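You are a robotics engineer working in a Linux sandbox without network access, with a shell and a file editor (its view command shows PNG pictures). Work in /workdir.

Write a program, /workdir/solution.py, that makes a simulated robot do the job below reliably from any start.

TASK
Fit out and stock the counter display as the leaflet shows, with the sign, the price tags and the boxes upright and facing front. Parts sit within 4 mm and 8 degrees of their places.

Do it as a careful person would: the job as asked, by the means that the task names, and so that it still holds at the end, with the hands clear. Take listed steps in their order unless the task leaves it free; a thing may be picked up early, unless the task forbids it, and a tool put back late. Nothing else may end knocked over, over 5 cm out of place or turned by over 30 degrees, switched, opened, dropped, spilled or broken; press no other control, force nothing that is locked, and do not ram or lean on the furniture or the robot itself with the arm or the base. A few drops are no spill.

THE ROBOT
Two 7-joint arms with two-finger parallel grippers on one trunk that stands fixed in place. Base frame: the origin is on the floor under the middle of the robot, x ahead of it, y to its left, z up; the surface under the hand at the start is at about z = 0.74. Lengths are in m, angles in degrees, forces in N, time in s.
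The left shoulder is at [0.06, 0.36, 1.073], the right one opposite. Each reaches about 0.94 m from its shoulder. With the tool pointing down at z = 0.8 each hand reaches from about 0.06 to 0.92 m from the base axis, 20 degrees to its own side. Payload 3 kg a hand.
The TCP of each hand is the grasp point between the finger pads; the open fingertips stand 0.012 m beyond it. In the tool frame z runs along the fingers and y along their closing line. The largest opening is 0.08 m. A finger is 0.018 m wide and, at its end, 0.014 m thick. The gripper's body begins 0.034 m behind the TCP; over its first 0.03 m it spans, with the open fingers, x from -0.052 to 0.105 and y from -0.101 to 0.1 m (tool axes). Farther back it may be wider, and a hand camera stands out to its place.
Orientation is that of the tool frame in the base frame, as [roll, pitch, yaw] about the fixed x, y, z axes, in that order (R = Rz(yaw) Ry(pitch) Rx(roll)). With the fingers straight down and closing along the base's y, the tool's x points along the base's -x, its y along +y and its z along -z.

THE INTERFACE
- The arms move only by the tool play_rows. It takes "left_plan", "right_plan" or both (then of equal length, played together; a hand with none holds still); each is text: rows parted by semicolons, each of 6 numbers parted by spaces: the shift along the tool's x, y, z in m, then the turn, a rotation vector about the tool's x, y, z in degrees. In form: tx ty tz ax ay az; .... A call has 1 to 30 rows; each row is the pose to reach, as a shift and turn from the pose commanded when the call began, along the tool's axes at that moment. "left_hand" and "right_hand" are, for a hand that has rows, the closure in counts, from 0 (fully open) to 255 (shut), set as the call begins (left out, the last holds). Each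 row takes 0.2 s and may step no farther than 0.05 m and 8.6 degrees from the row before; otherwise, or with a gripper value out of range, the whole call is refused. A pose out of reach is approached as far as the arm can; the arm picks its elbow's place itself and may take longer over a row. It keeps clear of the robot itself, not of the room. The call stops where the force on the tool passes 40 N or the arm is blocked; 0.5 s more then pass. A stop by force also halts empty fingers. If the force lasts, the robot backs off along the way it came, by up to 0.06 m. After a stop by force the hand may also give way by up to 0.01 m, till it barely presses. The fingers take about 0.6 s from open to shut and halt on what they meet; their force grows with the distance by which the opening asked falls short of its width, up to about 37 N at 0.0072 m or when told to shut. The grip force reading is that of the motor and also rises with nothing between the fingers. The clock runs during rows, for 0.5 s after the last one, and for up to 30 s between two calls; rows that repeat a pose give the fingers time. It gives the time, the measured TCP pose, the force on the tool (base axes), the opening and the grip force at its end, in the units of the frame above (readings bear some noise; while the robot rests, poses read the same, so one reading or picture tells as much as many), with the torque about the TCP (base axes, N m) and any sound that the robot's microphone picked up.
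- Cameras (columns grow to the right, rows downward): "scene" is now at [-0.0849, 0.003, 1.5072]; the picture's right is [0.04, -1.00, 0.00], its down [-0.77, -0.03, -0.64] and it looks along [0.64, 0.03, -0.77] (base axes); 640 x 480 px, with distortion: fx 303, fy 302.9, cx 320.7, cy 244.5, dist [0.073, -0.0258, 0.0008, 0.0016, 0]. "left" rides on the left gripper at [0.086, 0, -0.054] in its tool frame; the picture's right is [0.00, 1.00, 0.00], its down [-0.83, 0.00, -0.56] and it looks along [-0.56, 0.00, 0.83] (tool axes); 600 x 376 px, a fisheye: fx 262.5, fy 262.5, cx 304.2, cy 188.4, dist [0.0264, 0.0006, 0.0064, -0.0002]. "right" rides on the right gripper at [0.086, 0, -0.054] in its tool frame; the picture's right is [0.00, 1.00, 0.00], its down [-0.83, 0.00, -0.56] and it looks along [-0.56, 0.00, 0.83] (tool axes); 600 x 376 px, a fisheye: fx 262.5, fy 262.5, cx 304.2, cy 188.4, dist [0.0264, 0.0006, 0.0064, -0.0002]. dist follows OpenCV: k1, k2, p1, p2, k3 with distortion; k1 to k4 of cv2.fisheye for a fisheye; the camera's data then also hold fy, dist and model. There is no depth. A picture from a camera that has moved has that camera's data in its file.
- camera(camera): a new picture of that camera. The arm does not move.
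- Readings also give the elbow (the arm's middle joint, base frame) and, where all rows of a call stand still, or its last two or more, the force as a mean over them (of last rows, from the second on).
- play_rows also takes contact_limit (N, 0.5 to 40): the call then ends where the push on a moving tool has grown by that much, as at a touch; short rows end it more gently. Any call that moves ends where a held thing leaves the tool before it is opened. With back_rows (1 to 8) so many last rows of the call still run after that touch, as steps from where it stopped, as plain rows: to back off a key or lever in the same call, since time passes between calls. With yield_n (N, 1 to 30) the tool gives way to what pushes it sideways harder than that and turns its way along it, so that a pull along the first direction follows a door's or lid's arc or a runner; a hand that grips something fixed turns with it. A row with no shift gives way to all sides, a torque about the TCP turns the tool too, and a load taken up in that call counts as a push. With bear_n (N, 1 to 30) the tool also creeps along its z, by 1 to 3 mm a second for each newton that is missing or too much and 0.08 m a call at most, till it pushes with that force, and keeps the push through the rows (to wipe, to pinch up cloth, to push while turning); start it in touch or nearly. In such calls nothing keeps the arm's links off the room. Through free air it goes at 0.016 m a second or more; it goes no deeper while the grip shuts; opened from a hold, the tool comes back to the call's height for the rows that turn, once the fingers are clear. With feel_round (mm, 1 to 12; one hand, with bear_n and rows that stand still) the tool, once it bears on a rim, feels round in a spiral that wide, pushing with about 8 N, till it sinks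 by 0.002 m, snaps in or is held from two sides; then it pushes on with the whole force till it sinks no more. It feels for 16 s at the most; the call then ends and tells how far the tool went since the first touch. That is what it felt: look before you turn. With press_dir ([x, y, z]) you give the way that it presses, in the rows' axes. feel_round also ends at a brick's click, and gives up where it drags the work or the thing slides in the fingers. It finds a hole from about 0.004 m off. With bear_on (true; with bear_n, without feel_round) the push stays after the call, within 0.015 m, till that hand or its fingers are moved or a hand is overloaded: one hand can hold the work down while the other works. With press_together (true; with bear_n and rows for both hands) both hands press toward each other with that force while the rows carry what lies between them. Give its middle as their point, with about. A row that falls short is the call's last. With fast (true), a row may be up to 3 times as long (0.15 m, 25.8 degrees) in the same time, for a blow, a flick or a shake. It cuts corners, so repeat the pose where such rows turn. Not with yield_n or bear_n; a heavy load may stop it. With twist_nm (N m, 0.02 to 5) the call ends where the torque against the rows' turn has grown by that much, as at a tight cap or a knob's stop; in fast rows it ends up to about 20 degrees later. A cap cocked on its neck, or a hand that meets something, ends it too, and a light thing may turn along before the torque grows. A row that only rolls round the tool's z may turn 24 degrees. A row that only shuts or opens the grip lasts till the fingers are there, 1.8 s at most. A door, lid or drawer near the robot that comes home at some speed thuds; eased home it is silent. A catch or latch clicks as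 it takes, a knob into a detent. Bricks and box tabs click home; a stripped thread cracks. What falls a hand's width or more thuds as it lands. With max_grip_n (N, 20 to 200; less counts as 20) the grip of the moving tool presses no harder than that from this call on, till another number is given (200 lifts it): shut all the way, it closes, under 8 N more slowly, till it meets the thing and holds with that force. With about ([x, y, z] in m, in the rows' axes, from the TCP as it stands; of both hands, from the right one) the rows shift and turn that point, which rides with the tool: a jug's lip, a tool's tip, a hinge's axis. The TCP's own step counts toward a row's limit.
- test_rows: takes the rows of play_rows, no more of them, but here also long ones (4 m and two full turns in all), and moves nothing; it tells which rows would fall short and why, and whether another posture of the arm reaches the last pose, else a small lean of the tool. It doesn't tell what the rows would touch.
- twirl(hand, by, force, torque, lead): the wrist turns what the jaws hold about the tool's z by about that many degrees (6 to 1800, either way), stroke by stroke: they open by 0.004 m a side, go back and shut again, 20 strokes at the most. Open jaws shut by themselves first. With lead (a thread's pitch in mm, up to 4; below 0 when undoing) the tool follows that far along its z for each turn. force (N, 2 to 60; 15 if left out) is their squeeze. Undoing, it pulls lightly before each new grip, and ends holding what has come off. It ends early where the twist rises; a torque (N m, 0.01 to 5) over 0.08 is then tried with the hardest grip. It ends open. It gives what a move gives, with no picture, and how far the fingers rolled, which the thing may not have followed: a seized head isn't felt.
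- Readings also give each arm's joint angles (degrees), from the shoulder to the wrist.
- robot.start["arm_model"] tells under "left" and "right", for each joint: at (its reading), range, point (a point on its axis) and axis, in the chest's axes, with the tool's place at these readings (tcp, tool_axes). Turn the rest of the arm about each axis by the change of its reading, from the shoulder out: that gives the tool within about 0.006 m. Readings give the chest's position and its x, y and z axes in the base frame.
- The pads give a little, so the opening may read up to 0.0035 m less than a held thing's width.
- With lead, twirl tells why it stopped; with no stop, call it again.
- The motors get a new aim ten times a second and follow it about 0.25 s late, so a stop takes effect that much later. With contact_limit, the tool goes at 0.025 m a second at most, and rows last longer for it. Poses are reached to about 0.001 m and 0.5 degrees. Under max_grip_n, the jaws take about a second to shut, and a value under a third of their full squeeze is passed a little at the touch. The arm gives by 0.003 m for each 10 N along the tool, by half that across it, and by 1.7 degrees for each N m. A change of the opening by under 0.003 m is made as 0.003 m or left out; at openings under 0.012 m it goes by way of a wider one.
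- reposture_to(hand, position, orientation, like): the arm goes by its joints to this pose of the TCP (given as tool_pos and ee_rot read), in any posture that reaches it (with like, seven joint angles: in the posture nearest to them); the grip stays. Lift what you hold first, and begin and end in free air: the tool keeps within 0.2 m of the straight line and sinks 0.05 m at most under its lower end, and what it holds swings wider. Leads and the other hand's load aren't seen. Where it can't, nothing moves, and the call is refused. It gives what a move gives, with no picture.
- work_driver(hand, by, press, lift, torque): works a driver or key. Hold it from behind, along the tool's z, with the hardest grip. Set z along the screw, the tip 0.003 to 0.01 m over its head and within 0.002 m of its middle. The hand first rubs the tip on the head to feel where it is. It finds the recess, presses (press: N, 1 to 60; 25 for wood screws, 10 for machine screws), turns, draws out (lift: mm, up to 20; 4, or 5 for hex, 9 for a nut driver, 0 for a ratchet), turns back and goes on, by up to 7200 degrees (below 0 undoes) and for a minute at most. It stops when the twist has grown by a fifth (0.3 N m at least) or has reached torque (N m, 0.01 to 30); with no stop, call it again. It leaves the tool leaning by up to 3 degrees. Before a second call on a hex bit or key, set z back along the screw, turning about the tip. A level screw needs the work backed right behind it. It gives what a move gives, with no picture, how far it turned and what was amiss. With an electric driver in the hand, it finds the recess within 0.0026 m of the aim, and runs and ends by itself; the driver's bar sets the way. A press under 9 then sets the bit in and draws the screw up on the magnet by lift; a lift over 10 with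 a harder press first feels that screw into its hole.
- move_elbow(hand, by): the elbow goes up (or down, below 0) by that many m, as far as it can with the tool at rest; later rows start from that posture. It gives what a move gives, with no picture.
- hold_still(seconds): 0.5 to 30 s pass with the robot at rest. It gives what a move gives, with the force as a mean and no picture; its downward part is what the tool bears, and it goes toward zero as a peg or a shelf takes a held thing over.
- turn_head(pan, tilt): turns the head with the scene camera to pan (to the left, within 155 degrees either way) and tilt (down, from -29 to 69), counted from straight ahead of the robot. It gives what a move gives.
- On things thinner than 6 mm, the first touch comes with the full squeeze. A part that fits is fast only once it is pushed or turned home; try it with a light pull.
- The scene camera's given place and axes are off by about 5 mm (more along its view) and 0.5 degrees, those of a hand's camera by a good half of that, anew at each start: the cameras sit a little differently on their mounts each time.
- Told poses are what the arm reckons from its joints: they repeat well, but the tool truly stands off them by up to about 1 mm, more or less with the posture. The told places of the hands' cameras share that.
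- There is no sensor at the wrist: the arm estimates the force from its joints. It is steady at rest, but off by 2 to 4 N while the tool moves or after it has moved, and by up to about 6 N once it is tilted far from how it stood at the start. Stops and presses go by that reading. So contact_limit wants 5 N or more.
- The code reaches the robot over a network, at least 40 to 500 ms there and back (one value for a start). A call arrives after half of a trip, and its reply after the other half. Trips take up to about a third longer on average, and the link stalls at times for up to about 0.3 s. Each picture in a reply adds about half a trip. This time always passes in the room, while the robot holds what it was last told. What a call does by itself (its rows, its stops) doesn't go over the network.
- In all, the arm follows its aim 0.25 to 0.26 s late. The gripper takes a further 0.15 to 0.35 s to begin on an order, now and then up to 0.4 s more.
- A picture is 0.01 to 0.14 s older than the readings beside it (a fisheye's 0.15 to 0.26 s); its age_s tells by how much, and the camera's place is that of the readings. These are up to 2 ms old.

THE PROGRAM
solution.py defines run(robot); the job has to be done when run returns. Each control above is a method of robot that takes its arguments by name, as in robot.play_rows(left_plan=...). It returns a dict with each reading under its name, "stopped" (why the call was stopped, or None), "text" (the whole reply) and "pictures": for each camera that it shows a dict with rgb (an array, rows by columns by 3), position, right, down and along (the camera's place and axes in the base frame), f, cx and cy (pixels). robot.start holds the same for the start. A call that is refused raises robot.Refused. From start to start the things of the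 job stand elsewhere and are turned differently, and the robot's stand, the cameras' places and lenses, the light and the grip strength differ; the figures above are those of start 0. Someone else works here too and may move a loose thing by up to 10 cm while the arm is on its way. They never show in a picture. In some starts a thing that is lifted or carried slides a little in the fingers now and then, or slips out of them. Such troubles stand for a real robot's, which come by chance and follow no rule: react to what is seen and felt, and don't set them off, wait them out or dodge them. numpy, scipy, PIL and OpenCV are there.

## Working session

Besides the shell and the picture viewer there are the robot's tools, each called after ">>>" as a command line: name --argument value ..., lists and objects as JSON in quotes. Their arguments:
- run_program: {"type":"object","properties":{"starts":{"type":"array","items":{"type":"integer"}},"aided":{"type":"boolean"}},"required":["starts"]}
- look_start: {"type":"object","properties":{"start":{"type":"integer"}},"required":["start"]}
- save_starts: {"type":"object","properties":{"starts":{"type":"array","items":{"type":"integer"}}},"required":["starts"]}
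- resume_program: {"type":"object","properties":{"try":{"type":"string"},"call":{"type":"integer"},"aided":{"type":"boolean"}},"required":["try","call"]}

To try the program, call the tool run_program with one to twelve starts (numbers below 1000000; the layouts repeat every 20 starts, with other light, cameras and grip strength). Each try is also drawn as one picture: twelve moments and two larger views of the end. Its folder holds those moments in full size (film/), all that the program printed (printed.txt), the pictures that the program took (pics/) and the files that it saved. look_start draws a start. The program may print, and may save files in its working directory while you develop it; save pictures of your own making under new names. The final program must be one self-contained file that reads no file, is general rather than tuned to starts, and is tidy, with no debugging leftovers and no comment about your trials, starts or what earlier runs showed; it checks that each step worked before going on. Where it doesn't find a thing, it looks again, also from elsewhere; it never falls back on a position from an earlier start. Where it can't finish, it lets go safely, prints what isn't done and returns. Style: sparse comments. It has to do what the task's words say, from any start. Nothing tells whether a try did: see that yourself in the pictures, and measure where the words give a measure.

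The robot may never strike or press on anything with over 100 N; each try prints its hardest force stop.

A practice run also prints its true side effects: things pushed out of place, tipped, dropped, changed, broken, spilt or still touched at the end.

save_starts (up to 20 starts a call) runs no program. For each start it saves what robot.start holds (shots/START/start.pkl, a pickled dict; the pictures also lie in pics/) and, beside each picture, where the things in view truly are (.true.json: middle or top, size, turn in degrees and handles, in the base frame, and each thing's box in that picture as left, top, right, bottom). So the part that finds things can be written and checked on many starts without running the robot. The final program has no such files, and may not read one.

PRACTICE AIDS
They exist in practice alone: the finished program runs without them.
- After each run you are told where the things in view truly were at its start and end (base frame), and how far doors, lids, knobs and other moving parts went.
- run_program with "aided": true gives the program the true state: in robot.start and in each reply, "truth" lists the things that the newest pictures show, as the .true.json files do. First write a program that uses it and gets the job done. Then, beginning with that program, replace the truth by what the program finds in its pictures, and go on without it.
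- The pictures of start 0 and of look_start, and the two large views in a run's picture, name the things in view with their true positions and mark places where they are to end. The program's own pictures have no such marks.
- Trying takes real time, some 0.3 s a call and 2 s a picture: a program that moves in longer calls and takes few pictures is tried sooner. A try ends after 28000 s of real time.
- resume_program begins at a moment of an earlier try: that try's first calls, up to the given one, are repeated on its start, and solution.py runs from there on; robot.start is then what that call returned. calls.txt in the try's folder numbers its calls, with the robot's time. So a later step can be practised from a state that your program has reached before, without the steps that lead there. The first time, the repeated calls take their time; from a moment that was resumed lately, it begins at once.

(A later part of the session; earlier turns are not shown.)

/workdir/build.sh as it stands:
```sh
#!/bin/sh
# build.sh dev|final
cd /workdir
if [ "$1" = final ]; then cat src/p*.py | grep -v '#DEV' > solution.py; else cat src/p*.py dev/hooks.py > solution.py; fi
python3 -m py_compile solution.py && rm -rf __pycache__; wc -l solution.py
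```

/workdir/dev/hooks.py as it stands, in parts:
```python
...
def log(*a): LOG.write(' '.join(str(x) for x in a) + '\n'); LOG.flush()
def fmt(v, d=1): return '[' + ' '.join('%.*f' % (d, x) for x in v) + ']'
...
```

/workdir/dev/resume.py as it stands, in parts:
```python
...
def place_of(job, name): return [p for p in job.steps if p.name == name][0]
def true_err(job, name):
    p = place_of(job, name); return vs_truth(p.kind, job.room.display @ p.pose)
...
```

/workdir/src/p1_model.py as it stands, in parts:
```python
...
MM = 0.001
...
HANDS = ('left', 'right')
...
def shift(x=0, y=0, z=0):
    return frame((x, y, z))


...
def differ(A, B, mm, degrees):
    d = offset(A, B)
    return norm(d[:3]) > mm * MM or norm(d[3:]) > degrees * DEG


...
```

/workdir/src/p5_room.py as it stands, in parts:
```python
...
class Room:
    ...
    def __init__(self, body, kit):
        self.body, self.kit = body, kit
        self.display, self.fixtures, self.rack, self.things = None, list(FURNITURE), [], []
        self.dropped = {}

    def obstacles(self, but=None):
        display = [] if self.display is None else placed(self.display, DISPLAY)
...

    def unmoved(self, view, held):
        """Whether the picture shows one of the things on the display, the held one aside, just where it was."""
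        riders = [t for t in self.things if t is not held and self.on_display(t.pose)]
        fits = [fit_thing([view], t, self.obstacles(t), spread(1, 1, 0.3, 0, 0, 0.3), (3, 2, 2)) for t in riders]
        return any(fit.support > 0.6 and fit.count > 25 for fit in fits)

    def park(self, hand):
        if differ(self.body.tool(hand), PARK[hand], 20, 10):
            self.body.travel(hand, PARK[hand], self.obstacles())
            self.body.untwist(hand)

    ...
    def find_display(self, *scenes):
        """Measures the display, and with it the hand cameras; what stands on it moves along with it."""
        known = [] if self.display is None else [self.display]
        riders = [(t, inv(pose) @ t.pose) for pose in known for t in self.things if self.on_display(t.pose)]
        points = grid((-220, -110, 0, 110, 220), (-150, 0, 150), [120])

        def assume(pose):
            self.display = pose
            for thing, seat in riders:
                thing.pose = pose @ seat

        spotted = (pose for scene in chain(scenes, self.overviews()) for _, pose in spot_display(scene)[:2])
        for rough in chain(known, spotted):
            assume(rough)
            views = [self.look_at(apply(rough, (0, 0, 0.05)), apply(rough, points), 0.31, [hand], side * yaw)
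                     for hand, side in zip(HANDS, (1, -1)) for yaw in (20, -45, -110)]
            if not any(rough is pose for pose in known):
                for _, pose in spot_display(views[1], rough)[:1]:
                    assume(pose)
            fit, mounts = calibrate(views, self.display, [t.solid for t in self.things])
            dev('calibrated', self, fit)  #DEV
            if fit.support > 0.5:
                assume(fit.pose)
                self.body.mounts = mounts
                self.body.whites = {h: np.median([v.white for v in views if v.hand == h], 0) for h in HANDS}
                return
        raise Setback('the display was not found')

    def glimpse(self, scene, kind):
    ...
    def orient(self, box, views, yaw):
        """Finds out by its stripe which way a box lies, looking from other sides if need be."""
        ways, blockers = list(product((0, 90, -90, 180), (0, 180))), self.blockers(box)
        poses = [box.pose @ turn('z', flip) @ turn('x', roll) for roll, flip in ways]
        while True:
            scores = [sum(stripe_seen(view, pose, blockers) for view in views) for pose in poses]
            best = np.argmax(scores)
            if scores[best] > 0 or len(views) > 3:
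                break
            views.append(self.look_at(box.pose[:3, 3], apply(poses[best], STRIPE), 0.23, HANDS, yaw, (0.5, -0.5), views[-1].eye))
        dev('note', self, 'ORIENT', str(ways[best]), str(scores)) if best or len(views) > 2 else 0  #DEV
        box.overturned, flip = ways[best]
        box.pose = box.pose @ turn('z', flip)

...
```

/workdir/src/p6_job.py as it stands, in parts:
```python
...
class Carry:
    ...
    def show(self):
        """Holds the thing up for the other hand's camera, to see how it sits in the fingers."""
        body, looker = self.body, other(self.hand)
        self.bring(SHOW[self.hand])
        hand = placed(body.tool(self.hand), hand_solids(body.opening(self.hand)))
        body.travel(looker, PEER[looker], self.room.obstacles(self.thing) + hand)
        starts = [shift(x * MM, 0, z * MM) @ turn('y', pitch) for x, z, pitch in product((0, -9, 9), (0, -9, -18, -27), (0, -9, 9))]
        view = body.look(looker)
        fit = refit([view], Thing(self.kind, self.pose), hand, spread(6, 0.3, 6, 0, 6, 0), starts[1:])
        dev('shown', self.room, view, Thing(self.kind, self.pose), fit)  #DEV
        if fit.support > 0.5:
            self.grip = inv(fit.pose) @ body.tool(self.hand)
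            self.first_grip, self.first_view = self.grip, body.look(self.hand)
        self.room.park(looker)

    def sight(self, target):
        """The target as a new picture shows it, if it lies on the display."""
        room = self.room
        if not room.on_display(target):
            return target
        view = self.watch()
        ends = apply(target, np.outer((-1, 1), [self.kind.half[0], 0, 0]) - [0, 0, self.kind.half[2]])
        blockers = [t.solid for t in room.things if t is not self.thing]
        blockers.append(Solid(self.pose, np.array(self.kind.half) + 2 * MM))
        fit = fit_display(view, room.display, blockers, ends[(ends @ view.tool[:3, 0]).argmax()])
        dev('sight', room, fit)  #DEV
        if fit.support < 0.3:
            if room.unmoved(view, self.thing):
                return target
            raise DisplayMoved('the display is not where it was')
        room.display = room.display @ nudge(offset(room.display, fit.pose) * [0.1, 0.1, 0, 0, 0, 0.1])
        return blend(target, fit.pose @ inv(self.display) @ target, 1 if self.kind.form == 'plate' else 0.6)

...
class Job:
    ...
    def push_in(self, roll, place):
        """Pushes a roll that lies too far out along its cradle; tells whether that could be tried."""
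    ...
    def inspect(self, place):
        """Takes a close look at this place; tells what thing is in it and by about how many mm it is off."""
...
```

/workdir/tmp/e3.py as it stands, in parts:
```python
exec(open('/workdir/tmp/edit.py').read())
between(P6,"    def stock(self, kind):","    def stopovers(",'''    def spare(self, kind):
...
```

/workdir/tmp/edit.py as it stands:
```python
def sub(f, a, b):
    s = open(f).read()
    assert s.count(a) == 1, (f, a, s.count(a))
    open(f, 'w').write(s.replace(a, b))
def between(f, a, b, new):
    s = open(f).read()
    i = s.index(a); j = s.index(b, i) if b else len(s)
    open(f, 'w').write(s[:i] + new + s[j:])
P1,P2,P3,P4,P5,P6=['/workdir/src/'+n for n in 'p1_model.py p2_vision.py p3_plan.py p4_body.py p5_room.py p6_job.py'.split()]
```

>>> resume_program --try "041_start133" --call 325 --aided true

```text
start 133: the program ran to its end; ended at 1930 s after 488 calls; force stops 0; side effects: none; picture: runs/043_start133/film.png
truly, at the start (base frame, m): counter display middle [0.599, 0.038, 0.797], turned -87.0 degrees; white price tag middle [0.298, -0.023, 0.779], turned -90.0 degrees; red price tag middle [0.297, 0.197, 0.779], turned -90.0 degrees; yellow price tag middle [0.298, -0.133, 0.779], turned -90.0 degrees; green price tag middle [0.297, 0.087, 0.779], turned -90.0 degrees; shelf divider middle [0.355, 0.207, 0.784], turned -90.0 degrees; shelf divider middle [0.356, -0.143, 0.784], turned -90.0 degrees; header sign middle [0.356, 0.032, 0.825], turned -90.0 degrees; mini cling film roll middle [0.408, 0.356, 0.767], turned 1.0 degrees; mini cling film roll middle [0.409, 0.444, 0.767], turned -3.0 degrees; mini cling film roll middle [0.41, 0.532, 0.767], turned 0.0 degrees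; mini cling film box middle [0.633, 0.333, 0.766], turned 0.0 degrees; mini cling film box middle [0.634, 0.408, 0.766], turned -2.0 degrees; mini cling film box middle [0.635, 0.483, 0.766], turned 0.0 degrees; mini cling film box middle [0.635, 0.558, 0.766], turned -2.0 degrees; snack bag roll middle [0.445, -0.329, 0.767], turned -175.0 degrees
truly, at the end (base frame, m): counter display middle [0.599, 0.038, 0.797], turned -87.0 degrees; white price tag middle [0.447, 0.142, 0.777], turned -87.0 degrees; red price tag middle [0.459, -0.083, 0.777], turned -87.0 degrees; yellow price tag middle [0.595, 0.151, 0.838], turned -87.0 degrees; green price tag middle [0.607, -0.075, 0.838], turned -87.0 degrees; shelf divider middle [0.525, 0.034, 0.798], turned 3.0 degrees; shelf divider middle [0.674, 0.042, 0.859], turned -177.0 degrees; header sign middle [0.746, 0.045, 0.9], turned -87.0 degrees; mini cling film roll middle [0.408, 0.358, 0.767], turned 1.0 degrees; mini cling film roll middle [0.409, 0.446, 0.767], turned -3.0 degrees; mini cling film roll middle [0.41, 0.534, 0.767], turned 0.0 degrees; mini cling film box middle [0.638, 0.153, 0.892], turned -87.0 degrees; mini cling film box middle [0.699, 0.156, 0.892], turned -87.0 degrees; mini cling film box middle [0.636, 0.147, 0.847], turned -87.0 degrees; snack bag roll middle [0.445, -0.329, 0.767], turned -175.0 degrees; snack bag roll middle [0.449, -0.417, 0.767], turned -179.0 degrees
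```

```bash
cd /workdir; grep -v -E "reposture|hold_still|watch|slide|sight" runs/043_start133/log.txt | cut -c1-150
```

```text
box, back: l c1.6 s-39 cam-1 ln0 rl0 rel[-0 -0] t=667
  pre p1 #2 sup0.37 [-0.4 1.9 -0.0 -0.0 -0.1 0.7] e0.14 true[-11.2 -8.8 9.8] y-1 t44
  again p2 #4 sup0.86 [-6.4 -5.0 4.4 -33.0 -0.0 -0.1] e0.25 true[-5.1 -2.0 5.3] y-0 t44
  note p3 #6 scan box [0.6  0.59 0.77]
  note p4 #8 scan box [0.6  0.59 0.77]
  note p5 #10 scan box [0.6  0.59 0.77]
box, back: l c1.6 s-38 cam-1 ln0 rl0 rel[-0 -0] t=692
  pre p6 #12 sup0.42 [-1.0 1.5 -0.1 -0.0 0.0 0.9] e0.32 true[0.6 -8.9 9.8] y-1 t44
  again p7 #14 sup0.89 [-0.8 -5.3 4.2 -33.2 -0.2 0.1] e0.54 true[0.6 -2.1 5.5] y-0 t44
box, back: l c3.2 s-36 cam-1 ln1 rl0 rel[0 0] t=700
  pre p8 #16 sup0.82 [-0.2 1.3 -0.5 0.0 -0.3 -0.8] e0.51 true[0.8 -2.9 6.6] y-0 t44
  near p9 #22 sup0.86 [1.6 -1.7 -0.5 -0.0 -0.0 0.6] e0.43 true[-0.8 -1.2 6.0] y-1 t44
  gripped p10 #28 op50.4 F[0.1 -3.8 -1.0] true[1.8 0.8 5.5] y-0 t36 d[0.0 0.0 0.0 0.0 -0.0 -0.0]
  down p12 #37 short1.0 F[0.7 0.2 1.0]  q[-4 36 20 102 -15 44 -63]
  post p13 #44 sup0.90 [1.5 0.7 0.2 -0.0 -0.6 -0.3] e0.87 true[-0.1 -1.5 0.0] y0 t0
  note p13 #44 off [1.4 0.7 0.2 0.0 -0.6 -0.3] true[1.3 -0.8 0.2] y-0 t0
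true[1.3 -0.8 0.2] y-0 t0
spot: l c4.9 s-25 cam-1 ln0 rl0 rel[75 77] t=762
  pre p14 #46 sup0.95 [0.9 2.8 -0.0 -0.0 -0.1 -0.1] e0.85 true[-0.2 -1.0 -0.3] y0 t0
  again p15 #48 sup0.94 [1.1 2.7 0.1 -0.0 -0.0 -0.1] e0.90 true[-0.3 -0.9 -0.4] y0 t0
  near p16 #54 sup0.88 [-0.1 -0.1 -0.4 -0.0 -0.0 0.2] e0.72 true[-0.2 -0.8 -0.1] y0 t0
  gripped p17 #60 op44.9 F[-0.4 0.8 -1.3] true[-0.4 -1.0 -0.5] y0 t0 d[0.0 0.0 0.0 0.0 0.0 -0.0]
  down p18 #68 short1.3 F[0.6 0.2 2.8] stopped in row 22 (left hand): q[24 47 -25 110 -78 76 -29]
spot: l c9.2 s-35 cam+1 ln-2 rl0 rel[0 13] t=844
  near p19 #77 sup0.99 [0.0 -0.4 -0.1 0.0 -0.0 0.0] e1.00 true[0.7 -0.6 0.2] y-26 t90
  gripped p20 #83 op44.9 F[1.6 -2.4 -1.0] true[0.5 -0.1 0.2] y-89 t90 d[0.0 0.0 0.0 -0.0 0.0 0.0]
  down p21 #91 short0.7 F[-0.1 -1.6 -0.4]  q[-5 31 -7 124 7 28 -198]
TURNED 90 true[-1.3 -1.2 -0.3] y0 t90
  pre p22 #99 sup1.00 [-0.3 -0.5 -0.2 -0.0 0.1 -0.2] e1.00 true[-1.0 -0.7 -0.1] y0 t90
  note p22 #99 ORIENT (-90, 0) [np.float32(-1.0), 0, 0, 0, np.float32(1.0), np.float32(-1.0), 0, 0]
box, front: l c5.0 s-25 cam-1 ln0 rl0 rel[20 -3] t=920
  pre p23 #101 sup1.00 [-0.1 0.3 -0.2 0.0 0.0 0.0] e1.00 true[-0.9 -1.0 0.0] y0 t90
  note p23 #101 ORIENT (-90, 0) [np.float32(-1.0), 0, 0, 0, np.float32(1.0), np.float32(-1.0), 0, 0]
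  near p24 #107 sup0.97 [1.5 -0.3 -0.1 -0.0 -0.0 -0.0] e0.70 true[-2.3 -0.7 0.2] y0 t90
  gripped p25 #113 op44.9 F[0.5 -0.2 0.2] true[-0.9 -1.0 0.1] y0 t90 d[0.0 -0.0 -0.0 -0.0 -0.0 -0.0]
  down p26 #121 short1.6 F[0.0 -1.4 2.9]  q[9 44 -8 109 -86 86 -28]
box, front: l c9.5 s-72 cam-1 ln41 rl0 rel[0 22] t=997
  near p27 #129 sup0.99 [1.5 -0.2 1.1 -0.0 0.0 0.2] e1.00 true[-1.0 0.6 1.7] y-25 t90
  gripped p28 #135 op48.5 F[0.3 -0.5 -0.5] true[-0.7 1.7 0.3] y84 t90 d[0.0 0.0 0.0 0.0 0.0 0.0]
  down p30 #144 short0.9 F[-0.8 -0.4 0.2]  q[-20 26 26 120 48 42 -122]
  post p31 #149 sup0.97 [-3.2 1.4 0.2 0.0 -0.4 -0.3] e0.90 true[0.3 -1.5 0.0] y0 t0
  again p32 #151 sup0.86 [-3.4 1.1 0.8 0.0 -0.1 -0.1] e0.78 true[0.4 -1.2 -0.6] y0 t0
  note p32 #151 off [-3.5 1.1 0.8 0.0 -0.1 -0.1] true[-3.1 -0.1 0.2] y-0 t0
  note p32 #151 STRAIGHTEN left [3.4 -1.1 -0.0 0.0 0.0 0.1]
  post p33 #164 sup0.94 [0.7 -1.6 0.2 -0.0 -0.3 -0.2] e0.93 true[0.8 -1.0 0.0] y0 t0
  note p33 #164 off [0.0 -1.4 0.2 -0.0 -0.3 -0.2] true[0.8 -2.3 0.2] y-0 t0
true[0.8 -2.3 0.2] y-0 t0
spot: l c3.8 s-28 cam-1 ln0 rl0 rel[150 77] t=1089
  pre p34 #166 sup0.92 [0.7 1.8 0.1 -0.0 -0.6 0.5] e1.00 true[-0.6 0.1 -0.4] y-1 t0
  near p35 #172 sup0.98 [0.5 0.8 -0.2 -0.0 -0.0 -0.4] e0.95 true[-1.1 -0.8 -0.2] y-0 t0
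  gripped p36 #178 op44.9 F[1.1 -0.5 0.0] true[-0.6 -0.7 -0.4] y0 t0 d[0.0 -0.0 0.0 -0.0 0.0 0.0]
  down p37 #186 short1.0 F[-0.1 0.2 2.2]  q[-38 67 -1 64 62 120 42]
spot: l c8.4 s-34 cam+1 ln-2 rl0 rel[-0 5] t=1168
  near p38 #195 sup0.91 [0.0 -0.8 -1.0 0.0 -0.0 -0.0] e1.00 true[-1.0 0.5 0.2] y-84 t90
  gripped p39 #201 op44.9 F[0.1 -1.1 -0.6] true[-0.5 0.3 0.4] y-88 t90 d[0.0 0.0 0.0 0.0 0.0 0.0]
  down p40 #208 short0.5 F[-1.9 1.2 0.3]  q[-8 31 2 126 -4 25 -184]
TURNED -90 true[-0.8 -1.2 -0.3] y-0 t90
  pre p41 #216 sup0.93 [-0.0 -0.7 -0.1 0.0 0.2 -0.3] e1.00 true[-0.7 -0.5 -0.2] y-0 t90
  note p44 #222 ORIENT (90, 0) [np.float32(-2.0), np.float32(-2.0), 0, 0, np.float32(-4.0), np.float32(-4.0), 0, 0]
top box, back: l c3.8 s-25 cam-1 ln1 rl0 rel[-42 -48] t=1253
  pre p45 #224 sup0.93 [0.2 -0.2 -0.1 0.0 0.1 -0.1] e0.91 true[-0.9 -0.3 -0.1] y0 t90
  note p48 #230 ORIENT (90, 0) [np.float32(-2.0), np.float32(-2.0), 0, 0, np.float32(-4.0), np.float32(-4.0), 0, 0]
  near p49 #236 sup0.88 [0.6 -0.2 -0.3 0.0 -0.0 0.5] e0.97 true[-1.5 -0.1 0.2] y-0 t90
  gripped p50 #242 op44.9 F[-1.1 -1.1 -0.5] true[-0.9 -1.1 -0.1] y0 t90 d[-0.0 -0.0 0.0 -0.0 0.0 -0.0]
  down p51 #250 short1.0 F[0.3 -0.4 0.2]  q[-40 67 3 63 58 118 42]
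top box, back: l c7.3 s-89 cam-1 ln40 rl0 rel[0 0] t=1341
  near p52 #259 sup0.99 [0.5 1.5 0.7 0.0 0.0 -0.7] e1.00 true[-0.3 -0.3 0.7] y-74 t90
  gripped p53 #265 op46.0 F[1.4 -0.4 0.4] true[-0.5 -0.2 0.1] y81 t90 d[0.0 0.0 -0.0 -0.0 -0.0 -0.0]
  down p55 #274 short3.1 F[1.0 -0.7 0.9] stopped in row 22 (left hand): q[-27 34 33 109 35 43 -112]
  post p56 #281 sup0.89 [-0.8 1.3 0.1 -0.0 -0.3 0.3] e0.90 true[1.1 -1.0 0.1] y-0 t0
  note p56 #281 off [-0.9 1.3 0.1 -0.0 -0.3 0.3] true[0.2 0.3 0.2] y-0 t0
true[0.2 0.3 0.2] y-0 t0
spot: l c4.0 s-83 cam-1 ln0 rl0 rel[225 79] t=1408
  pre p57 #283 sup0.92 [0.6 1.8 0.2 -0.0 -0.6 0.5] e1.00 true[-0.7 0.1 -0.4] y-1 t0
  near p58 #289 sup1.00 [1.3 0.7 -0.1 0.0 -0.0 -0.5] e1.00 true[-2.0 -0.7 -0.4] y-0 t0
  gripped p59 #295 op44.9 F[-0.9 0.7 -1.6] true[-0.6 -1.1 -0.3] y0 t0 d[0.0 0.0 0.0 0.0 -0.0 0.0]
  down p60 #303 short1.4 F[0.4 0.5 -1.6]  q[-29 60 -15 69 71 126 42]
spot: l c5.0 s-83 cam-1 ln2 rl0 rel[-0 2] t=1487
  near p61 #312 sup1.00 [1.4 -1.6 0.1 -0.0 0.0 0.4] e1.00 true[-0.9 -1.2 1.6] y-44 t90
  gripped p62 #318 op45.5 F[0.6 -3.3 -1.2] true[0.3 1.2 0.3] y2 t90 d[-0.0 0.0 0.0 -0.0 -0.0 0.0]
  down p63 #326 short1.3 F[-0.8 0.8 0.2]  q[6 25 -2 139 3 14 1]
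TURNED 180 true[-2.1 -0.1 -0.3] y1 t180
  pre p64 #331 sup0.85 [-0.8 -0.3 0.1 0.0 -0.2 0.3] e1.00 true[-1.3 0.2 -0.4] y0 t180
  note p67 #337 ORIENT (90, 0) [np.float32(-2.0), np.float32(-2.0), 0, 0, np.float32(-4.0), np.float32(-4.0), 0, 0]
top box, front: l c4.0 s-83 cam-1 ln0 rl0 rel[20 -45] t=1555
  pre p68 #339 sup0.87 [-0.3 0.2 0.0 0.0 -0.1 0.1] e1.00 true[-1.0 -0.0 -0.4] y0 t180
  note p71 #345 ORIENT (90, 0) [np.float32(-2.0), np.float32(-2.0), 0, 0, np.float32(-4.0), np.float32(-4.0), 0, 0]
  near p72 #351 sup1.00 [1.0 0.2 -0.1 0.0 -0.0 -0.2] e1.00 true[-2.0 -0.2 -0.3] y0 t180
  gripped p73 #357 op44.9 F[-0.9 -1.2 -0.4] true[-0.1 -0.8 -0.4] y0 t180 d[0.0 -0.0 0.0 0.0 0.0 -0.0]
  down p74 #365 short0.7 F[0.1 0.9 -2.9]  q[-34 60 -8 68 67 125 43]
top box, front: l c9.8 s-74 cam-1 ln44 rl0 rel[0 22] t=1643
  near p75 #374 sup0.94 [1.2 -1.4 0.1 -0.0 0.0 0.6] e1.00 true[-1.9 0.5 1.4] y57 t90
  gripped p76 #380 op47.1 F[-1.1 -0.1 -0.3] true[0.5 3.0 0.2] y81 t90 d[0.0 -0.0 0.0 0.0 -0.0 0.0]
  down p78 #389 short1.4 F[0.8 1.1 2.6]  q[-8 19 12 120 56 52 -124]
  post p79 #394 sup0.86 [-3.6 0.8 -0.1 -0.0 0.2 0.4] e0.92 true[0.4 -0.9 0.3] y-0 t90
  again p80 #396 sup0.80 [-3.6 0.4 0.2 0.0 0.1 0.2] e0.96 true[0.5 -0.5 0.0] y-0 t90
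  note p82 #400 ORIENT (90, 0) [np.float32(-2.0), np.float32(-2.0), 0, 0, np.float32(-4.0), np.float32(-4.0), np.float32(-2.0), np.float32(-2.0)]
  note p82 #400 off [-3.6 0.4 0.2 0.0 0.1 0.2] true[-3.2 -0.1 0.2] y-0 t90
top box, front: l c7.1 s-26 cam-1 ln1 rl0 rel[20 -48] t=1719
  post p83 #402 sup0.85 [0.1 0.2 -0.1 -0.0 0.3 0.3] e1.00 true[0.4 -0.7 0.1] y-0 t90
  note p86 #408 ORIENT (90, 0) [np.float32(-2.0), np.float32(-2.0), 0, 0, np.float32(-4.0), np.float32(-4.0), np.float32(-2.0), np.float32(-2.0)]
  near p87 #414 sup0.80 [1.2 -0.0 -0.0 0.0 -0.0 -0.2] e0.57 true[-0.8 -0.7 0.2] y-0 t90
  gripped p88 #420 op44.9 F[-0.9 1.0 8.6] true[0.3 -1.1 0.2] y-0 t90 d[-0.0 0.0 0.0 0.0 -0.0 -0.0]
  down p89 #428 short1.8 F[0.1 0.2 0.1]  q[-36 67 -4 62 62 120 41]
top box, front: l c9.4 s-50 cam-1 ln38 rl0 rel[0 21] t=1808
  near p90 #437 sup0.49 [1.2 1.2 0.6 0.0 0.0 -0.4] e1.00 true[-2.6 -0.2 1.5] y69 t90
  gripped p91 #443 op48.3 F[-1.1 -0.1 -1.4] true[-0.6 0.9 1.3] y89 t90 d[0.0 -0.0 0.0 0.0 0.0 -0.0]
  down p93 #452 short1.1 F[-0.3 0.2 -3.9]  q[-16 19 25 121 46 43 -114]
  post p94 #459 sup0.97 [-5.8 -0.7 -0.0 -0.0 -0.1 -0.4] e0.88 true[0.6 -1.2 0.2] y0 t0
  again p95 #461 sup0.87 [-5.7 -1.4 1.0 0.0 0.0 -0.4] e0.89 true[0.4 -0.6 -0.8] y0 t0
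  note p95 #461 off [-5.7 -1.4 1.0 0.0 0.0 -0.4] true[-5.3 -1.9 0.2] y-0 t0
top box, front: l c6.2 s-26 cam-1 ln-0 rl0 rel[0 21] t=1878
  post p96 #463 sup0.97 [-0.1 0.2 -0.2 -0.0 0.1 0.1] e1.00 true[0.5 -0.8 -0.6] y0 t0
  near p97 #469 sup0.83 [0.1 -0.0 -0.2 -0.0 -0.0 -0.0] e0.83 true[0.4 -0.7 -0.4] y0 t0
  gripped p98 #475 op44.9 F[-2.0 1.0 -2.1] true[0.5 -0.7 0.3] y0 t0 d[0.0 0.0 0.0 -0.0 0.0 0.0]
  down p100 #483 short0.7 F[-0.6 0.5 -3.0]  q[20 20 -2 114 0 46 -69]
  post p101 #488 sup0.74 [-0.3 1.6 0.1 -0.0 -0.1 -0.0] e0.85 true[0.2 -0.8 0.1] y-0 t0
  note p101 #488 off [-0.4 1.5 0.1 -0.0 -0.1 -0.0] true[-0.2 0.7 0.2] y-0 t0
true[-0.2 0.7 0.2] y-0 t0
```

>>> resume_program --try "041_start137" --call 590 --aided true

```text
start 137: the program ran to its end; ended at 1301 s after 6 calls; force stops 0; side effects: none; picture: runs/044_start137/film.png
truly, at the start (base frame, m): counter display middle [0.59, 0.028, 0.797], turned -93.0 degrees; white price tag middle [0.311, -0.03, 0.779], turned -90.0 degrees; red price tag middle [0.312, 0.19, 0.779], turned -90.0 degrees; yellow price tag middle [0.31, -0.14, 0.779], turned -90.0 degrees; green price tag middle [0.311, 0.08, 0.779], turned -90.0 degrees; shelf divider middle [0.37, 0.2, 0.784], turned -90.0 degrees; shelf divider middle [0.368, -0.15, 0.784], turned -90.0 degrees; header sign middle [0.369, 0.025, 0.825], turned -90.0 degrees; mini cling film roll middle [0.422, 0.351, 0.767], turned 5.0 degrees; mini cling film roll middle [0.417, 0.439, 0.767], turned 1.0 degrees; mini cling film roll middle [0.412, 0.527, 0.767], turned 4.0 degrees; mini cling film box middle [0.648, 0.343, 0.766], turned 4.0 degrees; mini cling film box middle [0.643, 0.418, 0.766], turned 2.0 degrees; mini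 cling film box middle [0.639, 0.493, 0.766], turned 4.0 degrees; mini cling film box middle [0.635, 0.568, 0.766], turned 2.0 degrees; snack bag roll middle [0.463, -0.305, 0.767], turned 178.0 degrees
truly, at the end (base frame, m): counter display middle [0.59, 0.028, 0.797], turned -93.0 degrees; white price tag middle [0.449, 0.148, 0.777], turned -93.0 degrees; red price tag middle [0.438, -0.078, 0.777], turned -93.0 degrees; yellow price tag middle [0.597, 0.14, 0.838], turned -93.0 degrees; green price tag middle [0.586, -0.085, 0.838], turned -92.0 degrees; shelf divider middle [0.517, 0.031, 0.798], turned -3.0 degrees; shelf divider middle [0.663, 0.024, 0.859], turned 177.0 degrees; header sign middle [0.736, 0.02, 0.9], turned -93.0 degrees; mini cling film roll middle [0.554, 0.145, 0.787], turned -93.0 degrees; mini cling film roll middle [0.417, 0.439, 0.767], turned 1.0 degrees; mini cling film roll middle [0.412, 0.527, 0.767], turned 4.0 degrees; mini cling film box middle [0.638, 0.139, 0.892], turned -93.0 degrees; mini cling film box middle [0.639, 0.138, 0.847], turned -93.0 degrees; mini cling film box middle [0.701, 0.134, 0.892], turned -93.0 degrees; snack bag roll middle [0.541, -0.083, 0.787], turned -93.0 degrees; snack bag roll middle [0.48, -0.08, 0.787], turned 87.0 degrees
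```

```bash
cd /workdir; cat runs/044_start137/log.txt | cut -c1-170; cat runs/044_start137/printed.txt
```

```text
   #3 reposture_to right [-45.8, -34.8, 0.5, 140.3, 0.4, 74.3, -45.7]
   #4 hold_still right [-45.7, -34.8, 0.5, 140.3, 0.4, 74.3, -45.7]
  post p1 #6 sup0.92 [-2.2 1.5 0.1 -0.0 -0.0 0.0] e0.63 true[-1.0 -1.0 0.1] y-0 t83
  note p1 #6 off [-2.1 1.7 0.1 0.0 -0.0 0.1] true[-3.1 0.7 0.2] y-0 t83
true[-3.1 0.7 0.2] y-0 t83
```

```bash
cd /workdir; cat > tmp/x5.py <<'E'
def test(job, s, spy):
    body, room = job.body, job.room
    place = place_of(job, 'silver roll, back')
    thing, error = job.inspect(place)
    thing.pose = room.display @ place.pose @ shift(-3.1 * MM)
    log(job.push_in(thing, place)); job.inspect(place); log(true_err(job, place.name))
    for r in REC[-12:]: log(r[0], r[1], r[3].get('stopped'), r[3].get('left_ft_force'), r[3].get('right_ft_force'))
E
python3 dev/resume.py tmp/x5.py 041_start137:590
```

```text
1925 solution.py
```

>>> resume_program --try "041_start137" --call 590 --aided true

```text
start 137: the program ran to its end; ended at 1325 s after 18 calls; force stops 0; side effects: none; picture: runs/045_start137/film.png
truly, at the start (base frame, m): counter display middle [0.59, 0.028, 0.797], turned -93.0 degrees; white price tag middle [0.311, -0.03, 0.779], turned -90.0 degrees; red price tag middle [0.312, 0.19, 0.779], turned -90.0 degrees; yellow price tag middle [0.31, -0.14, 0.779], turned -90.0 degrees; green price tag middle [0.311, 0.08, 0.779], turned -90.0 degrees; shelf divider middle [0.37, 0.2, 0.784], turned -90.0 degrees; shelf divider middle [0.368, -0.15, 0.784], turned -90.0 degrees; header sign middle [0.369, 0.025, 0.825], turned -90.0 degrees; mini cling film roll middle [0.422, 0.351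, 0.767], turned 5.0 degrees; mini cling film roll middle [0.417, 0.439, 0.767], turned 1.0 degrees; mini cling film roll middle [0.412, 0.527, 0.767], turned 4.0 degrees; mini cling film box middle [0.648, 0.343, 0.766], turned 4.0 degrees; mini cling film box middle [0.643, 0.418, 0.766], turned 2.0 degrees; mini cling film box middle [0.639, 0.493, 0.766], turned 4.0 degrees; mini cling film box middle [0.635, 0.568, 0.766], turned 2.0 degrees; snack bag roll middle [0.463, -0.305, 0.767], turned 178.0 degrees
truly, at the end (base frame, m): counter display middle [0.59, 0.028, 0.797], turned -93.0 degrees; white price tag middle [0.449, 0.148, 0.777], turned -93.0 degrees; red price tag middle [0.438, -0.078, 0.777], turned -93.0 degrees; yellow price tag middle [0.597, 0.14, 0.838], turned -93.0 degrees; green price tag middle [0.586, -0.085, 0.838], turned -92.0 degrees; shelf divider middle [0.517, 0.031, 0.798], turned -3.0 degrees; shelf divider middle [0.663, 0.024, 0.859], turned 177.0 degrees; header sign middle [0.736, 0.02, 0.9], turned -93.0 degrees; mini cling film roll middle [0.553, 0.142, 0.787], turned -93.0 degrees; mini cling film roll middle [0.417, 0.439, 0.767], turned 1.0 degrees; mini cling film roll middle [0.412, 0.527, 0.767], turned 4.0 degrees; mini cling film box middle [0.638, 0.139, 0.892], turned -93.0 degrees; mini cling film box middle [0.639, 0.138, 0.847], turned -93.0 degrees; mini cling film box middle [0.701, 0.134, 0.892], turned -93.0 degrees; snack bag roll middle [0.541, -0.083, 0.787], turned -93.0 degrees; snack bag roll middle [0.48, -0.08, 0.787], turned 87.0 degrees
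```

```bash
cd /workdir; cat $(ls -d runs/*_start137 | tail -1)/log.txt | cut -c1-170
```

```text
   #3 reposture_to right [-45.8, -35.1, 0.7, 140.2, 0.3, 74.7, -45.5]
   #4 hold_still right [-45.7, -35.1, 0.6, 140.2, 0.3, 74.7, -45.4]
  post p1 #6 sup0.91 [-2.1 1.3 0.1 -0.0 0.0 0.1] e0.63 true[-1.1 -0.8 0.1] y-0 t83
  note p1 #6 off [-1.9 1.5 0.1 -0.0 0.0 0.1] true[-3.1 0.7 0.2] y-0 t83
  note p1 #6 PUSH left 3.100000000000019
True
  post p2 #18 sup0.91 [1.2 1.4 0.1 -0.0 0.0 0.1] e0.68 true[-1.2 -1.5 0.0] y-1 t83
  note p2 #18 off [1.2 1.4 0.1 -0.0 0.0 0.1] true[-0.0 -0.2 0.2] y-0 t83
true[-0.0 -0.2 0.2] y-0 t83
5 play_rows None [1.8, -0.4, 0.3] [-1.0, 0.6, 1.7]
7 play_rows None [1.8, -0.4, 0.4] [-0.9, 0.7, 1.8]
8 play_rows None [1.5, -1.4, -0.6] [-0.4, 1.4, 1.8]
9 play_rows None [-0.7, -0.5, 0.3] [-1.5, 1.9, 2.0]
10 play_rows None [0.4, -1.7, 0.9] [-1.6, 1.9, 2.0]
11 play_rows None [0.4, -0.3, -0.8] [-1.5, 1.7, 2.2]
12 play_rows None [0.4, -0.5, 1.5] [-1.3, 2.3, 2.2]
13 play_rows None [0.7, -0.2, 1.0] [-1.4, 2.3, 2.1]
14 play_rows None [0.3, -1.1, -0.9] [-1.4, 2.2, 2.2]
15 play_rows None [0.4, -1.0, 0.0] [-1.6, 1.8, 2.1]
16 play_rows None [0.8, -0.8, 0.2] [-1.3, 2.1, 2.1]
17 play_rows None [0.8, -0.8, 0.2] [-1.2, 2.1, 2.0]
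```

```bash
cd /workdir; cat > tmp/e4.py <<'E'
exec(open('/workdir/tmp/edit.py').read())
between(P5,"    def unmoved(","    def park(","")
sub(P6,"            if room.unmoved(view, self.thing):\n","            if room.steady:\n")
sub(P5,"        self.dropped = {}\n","        self.dropped = {}\n        self.steady = False  # whether the display has been doubted and found in its place\n")
sub(P5,"""            if fit.support > 0.5:
                assume(fit.pose)
""","""            self.steady = fit.support > 0.35 and any(not differ(pose, fit.pose, 3, 1) for pose in known)
            if fit.support > 0.5:
                assume(fit.pose)
""")
sub(P5,"""for h in HANDS}
                return
""","""for h in HANDS}
            if fit.support > 0.5 or self.steady:
                return
""")
sub(P5,"str(ways[best]), str(scores))","str(ways[best]), fmt(scores, 0))")
E
python3 tmp/e4.py; ./build.sh dev; rm -rf src_v21; cp -r src src_v21
```

```text
1922 solution.py
```

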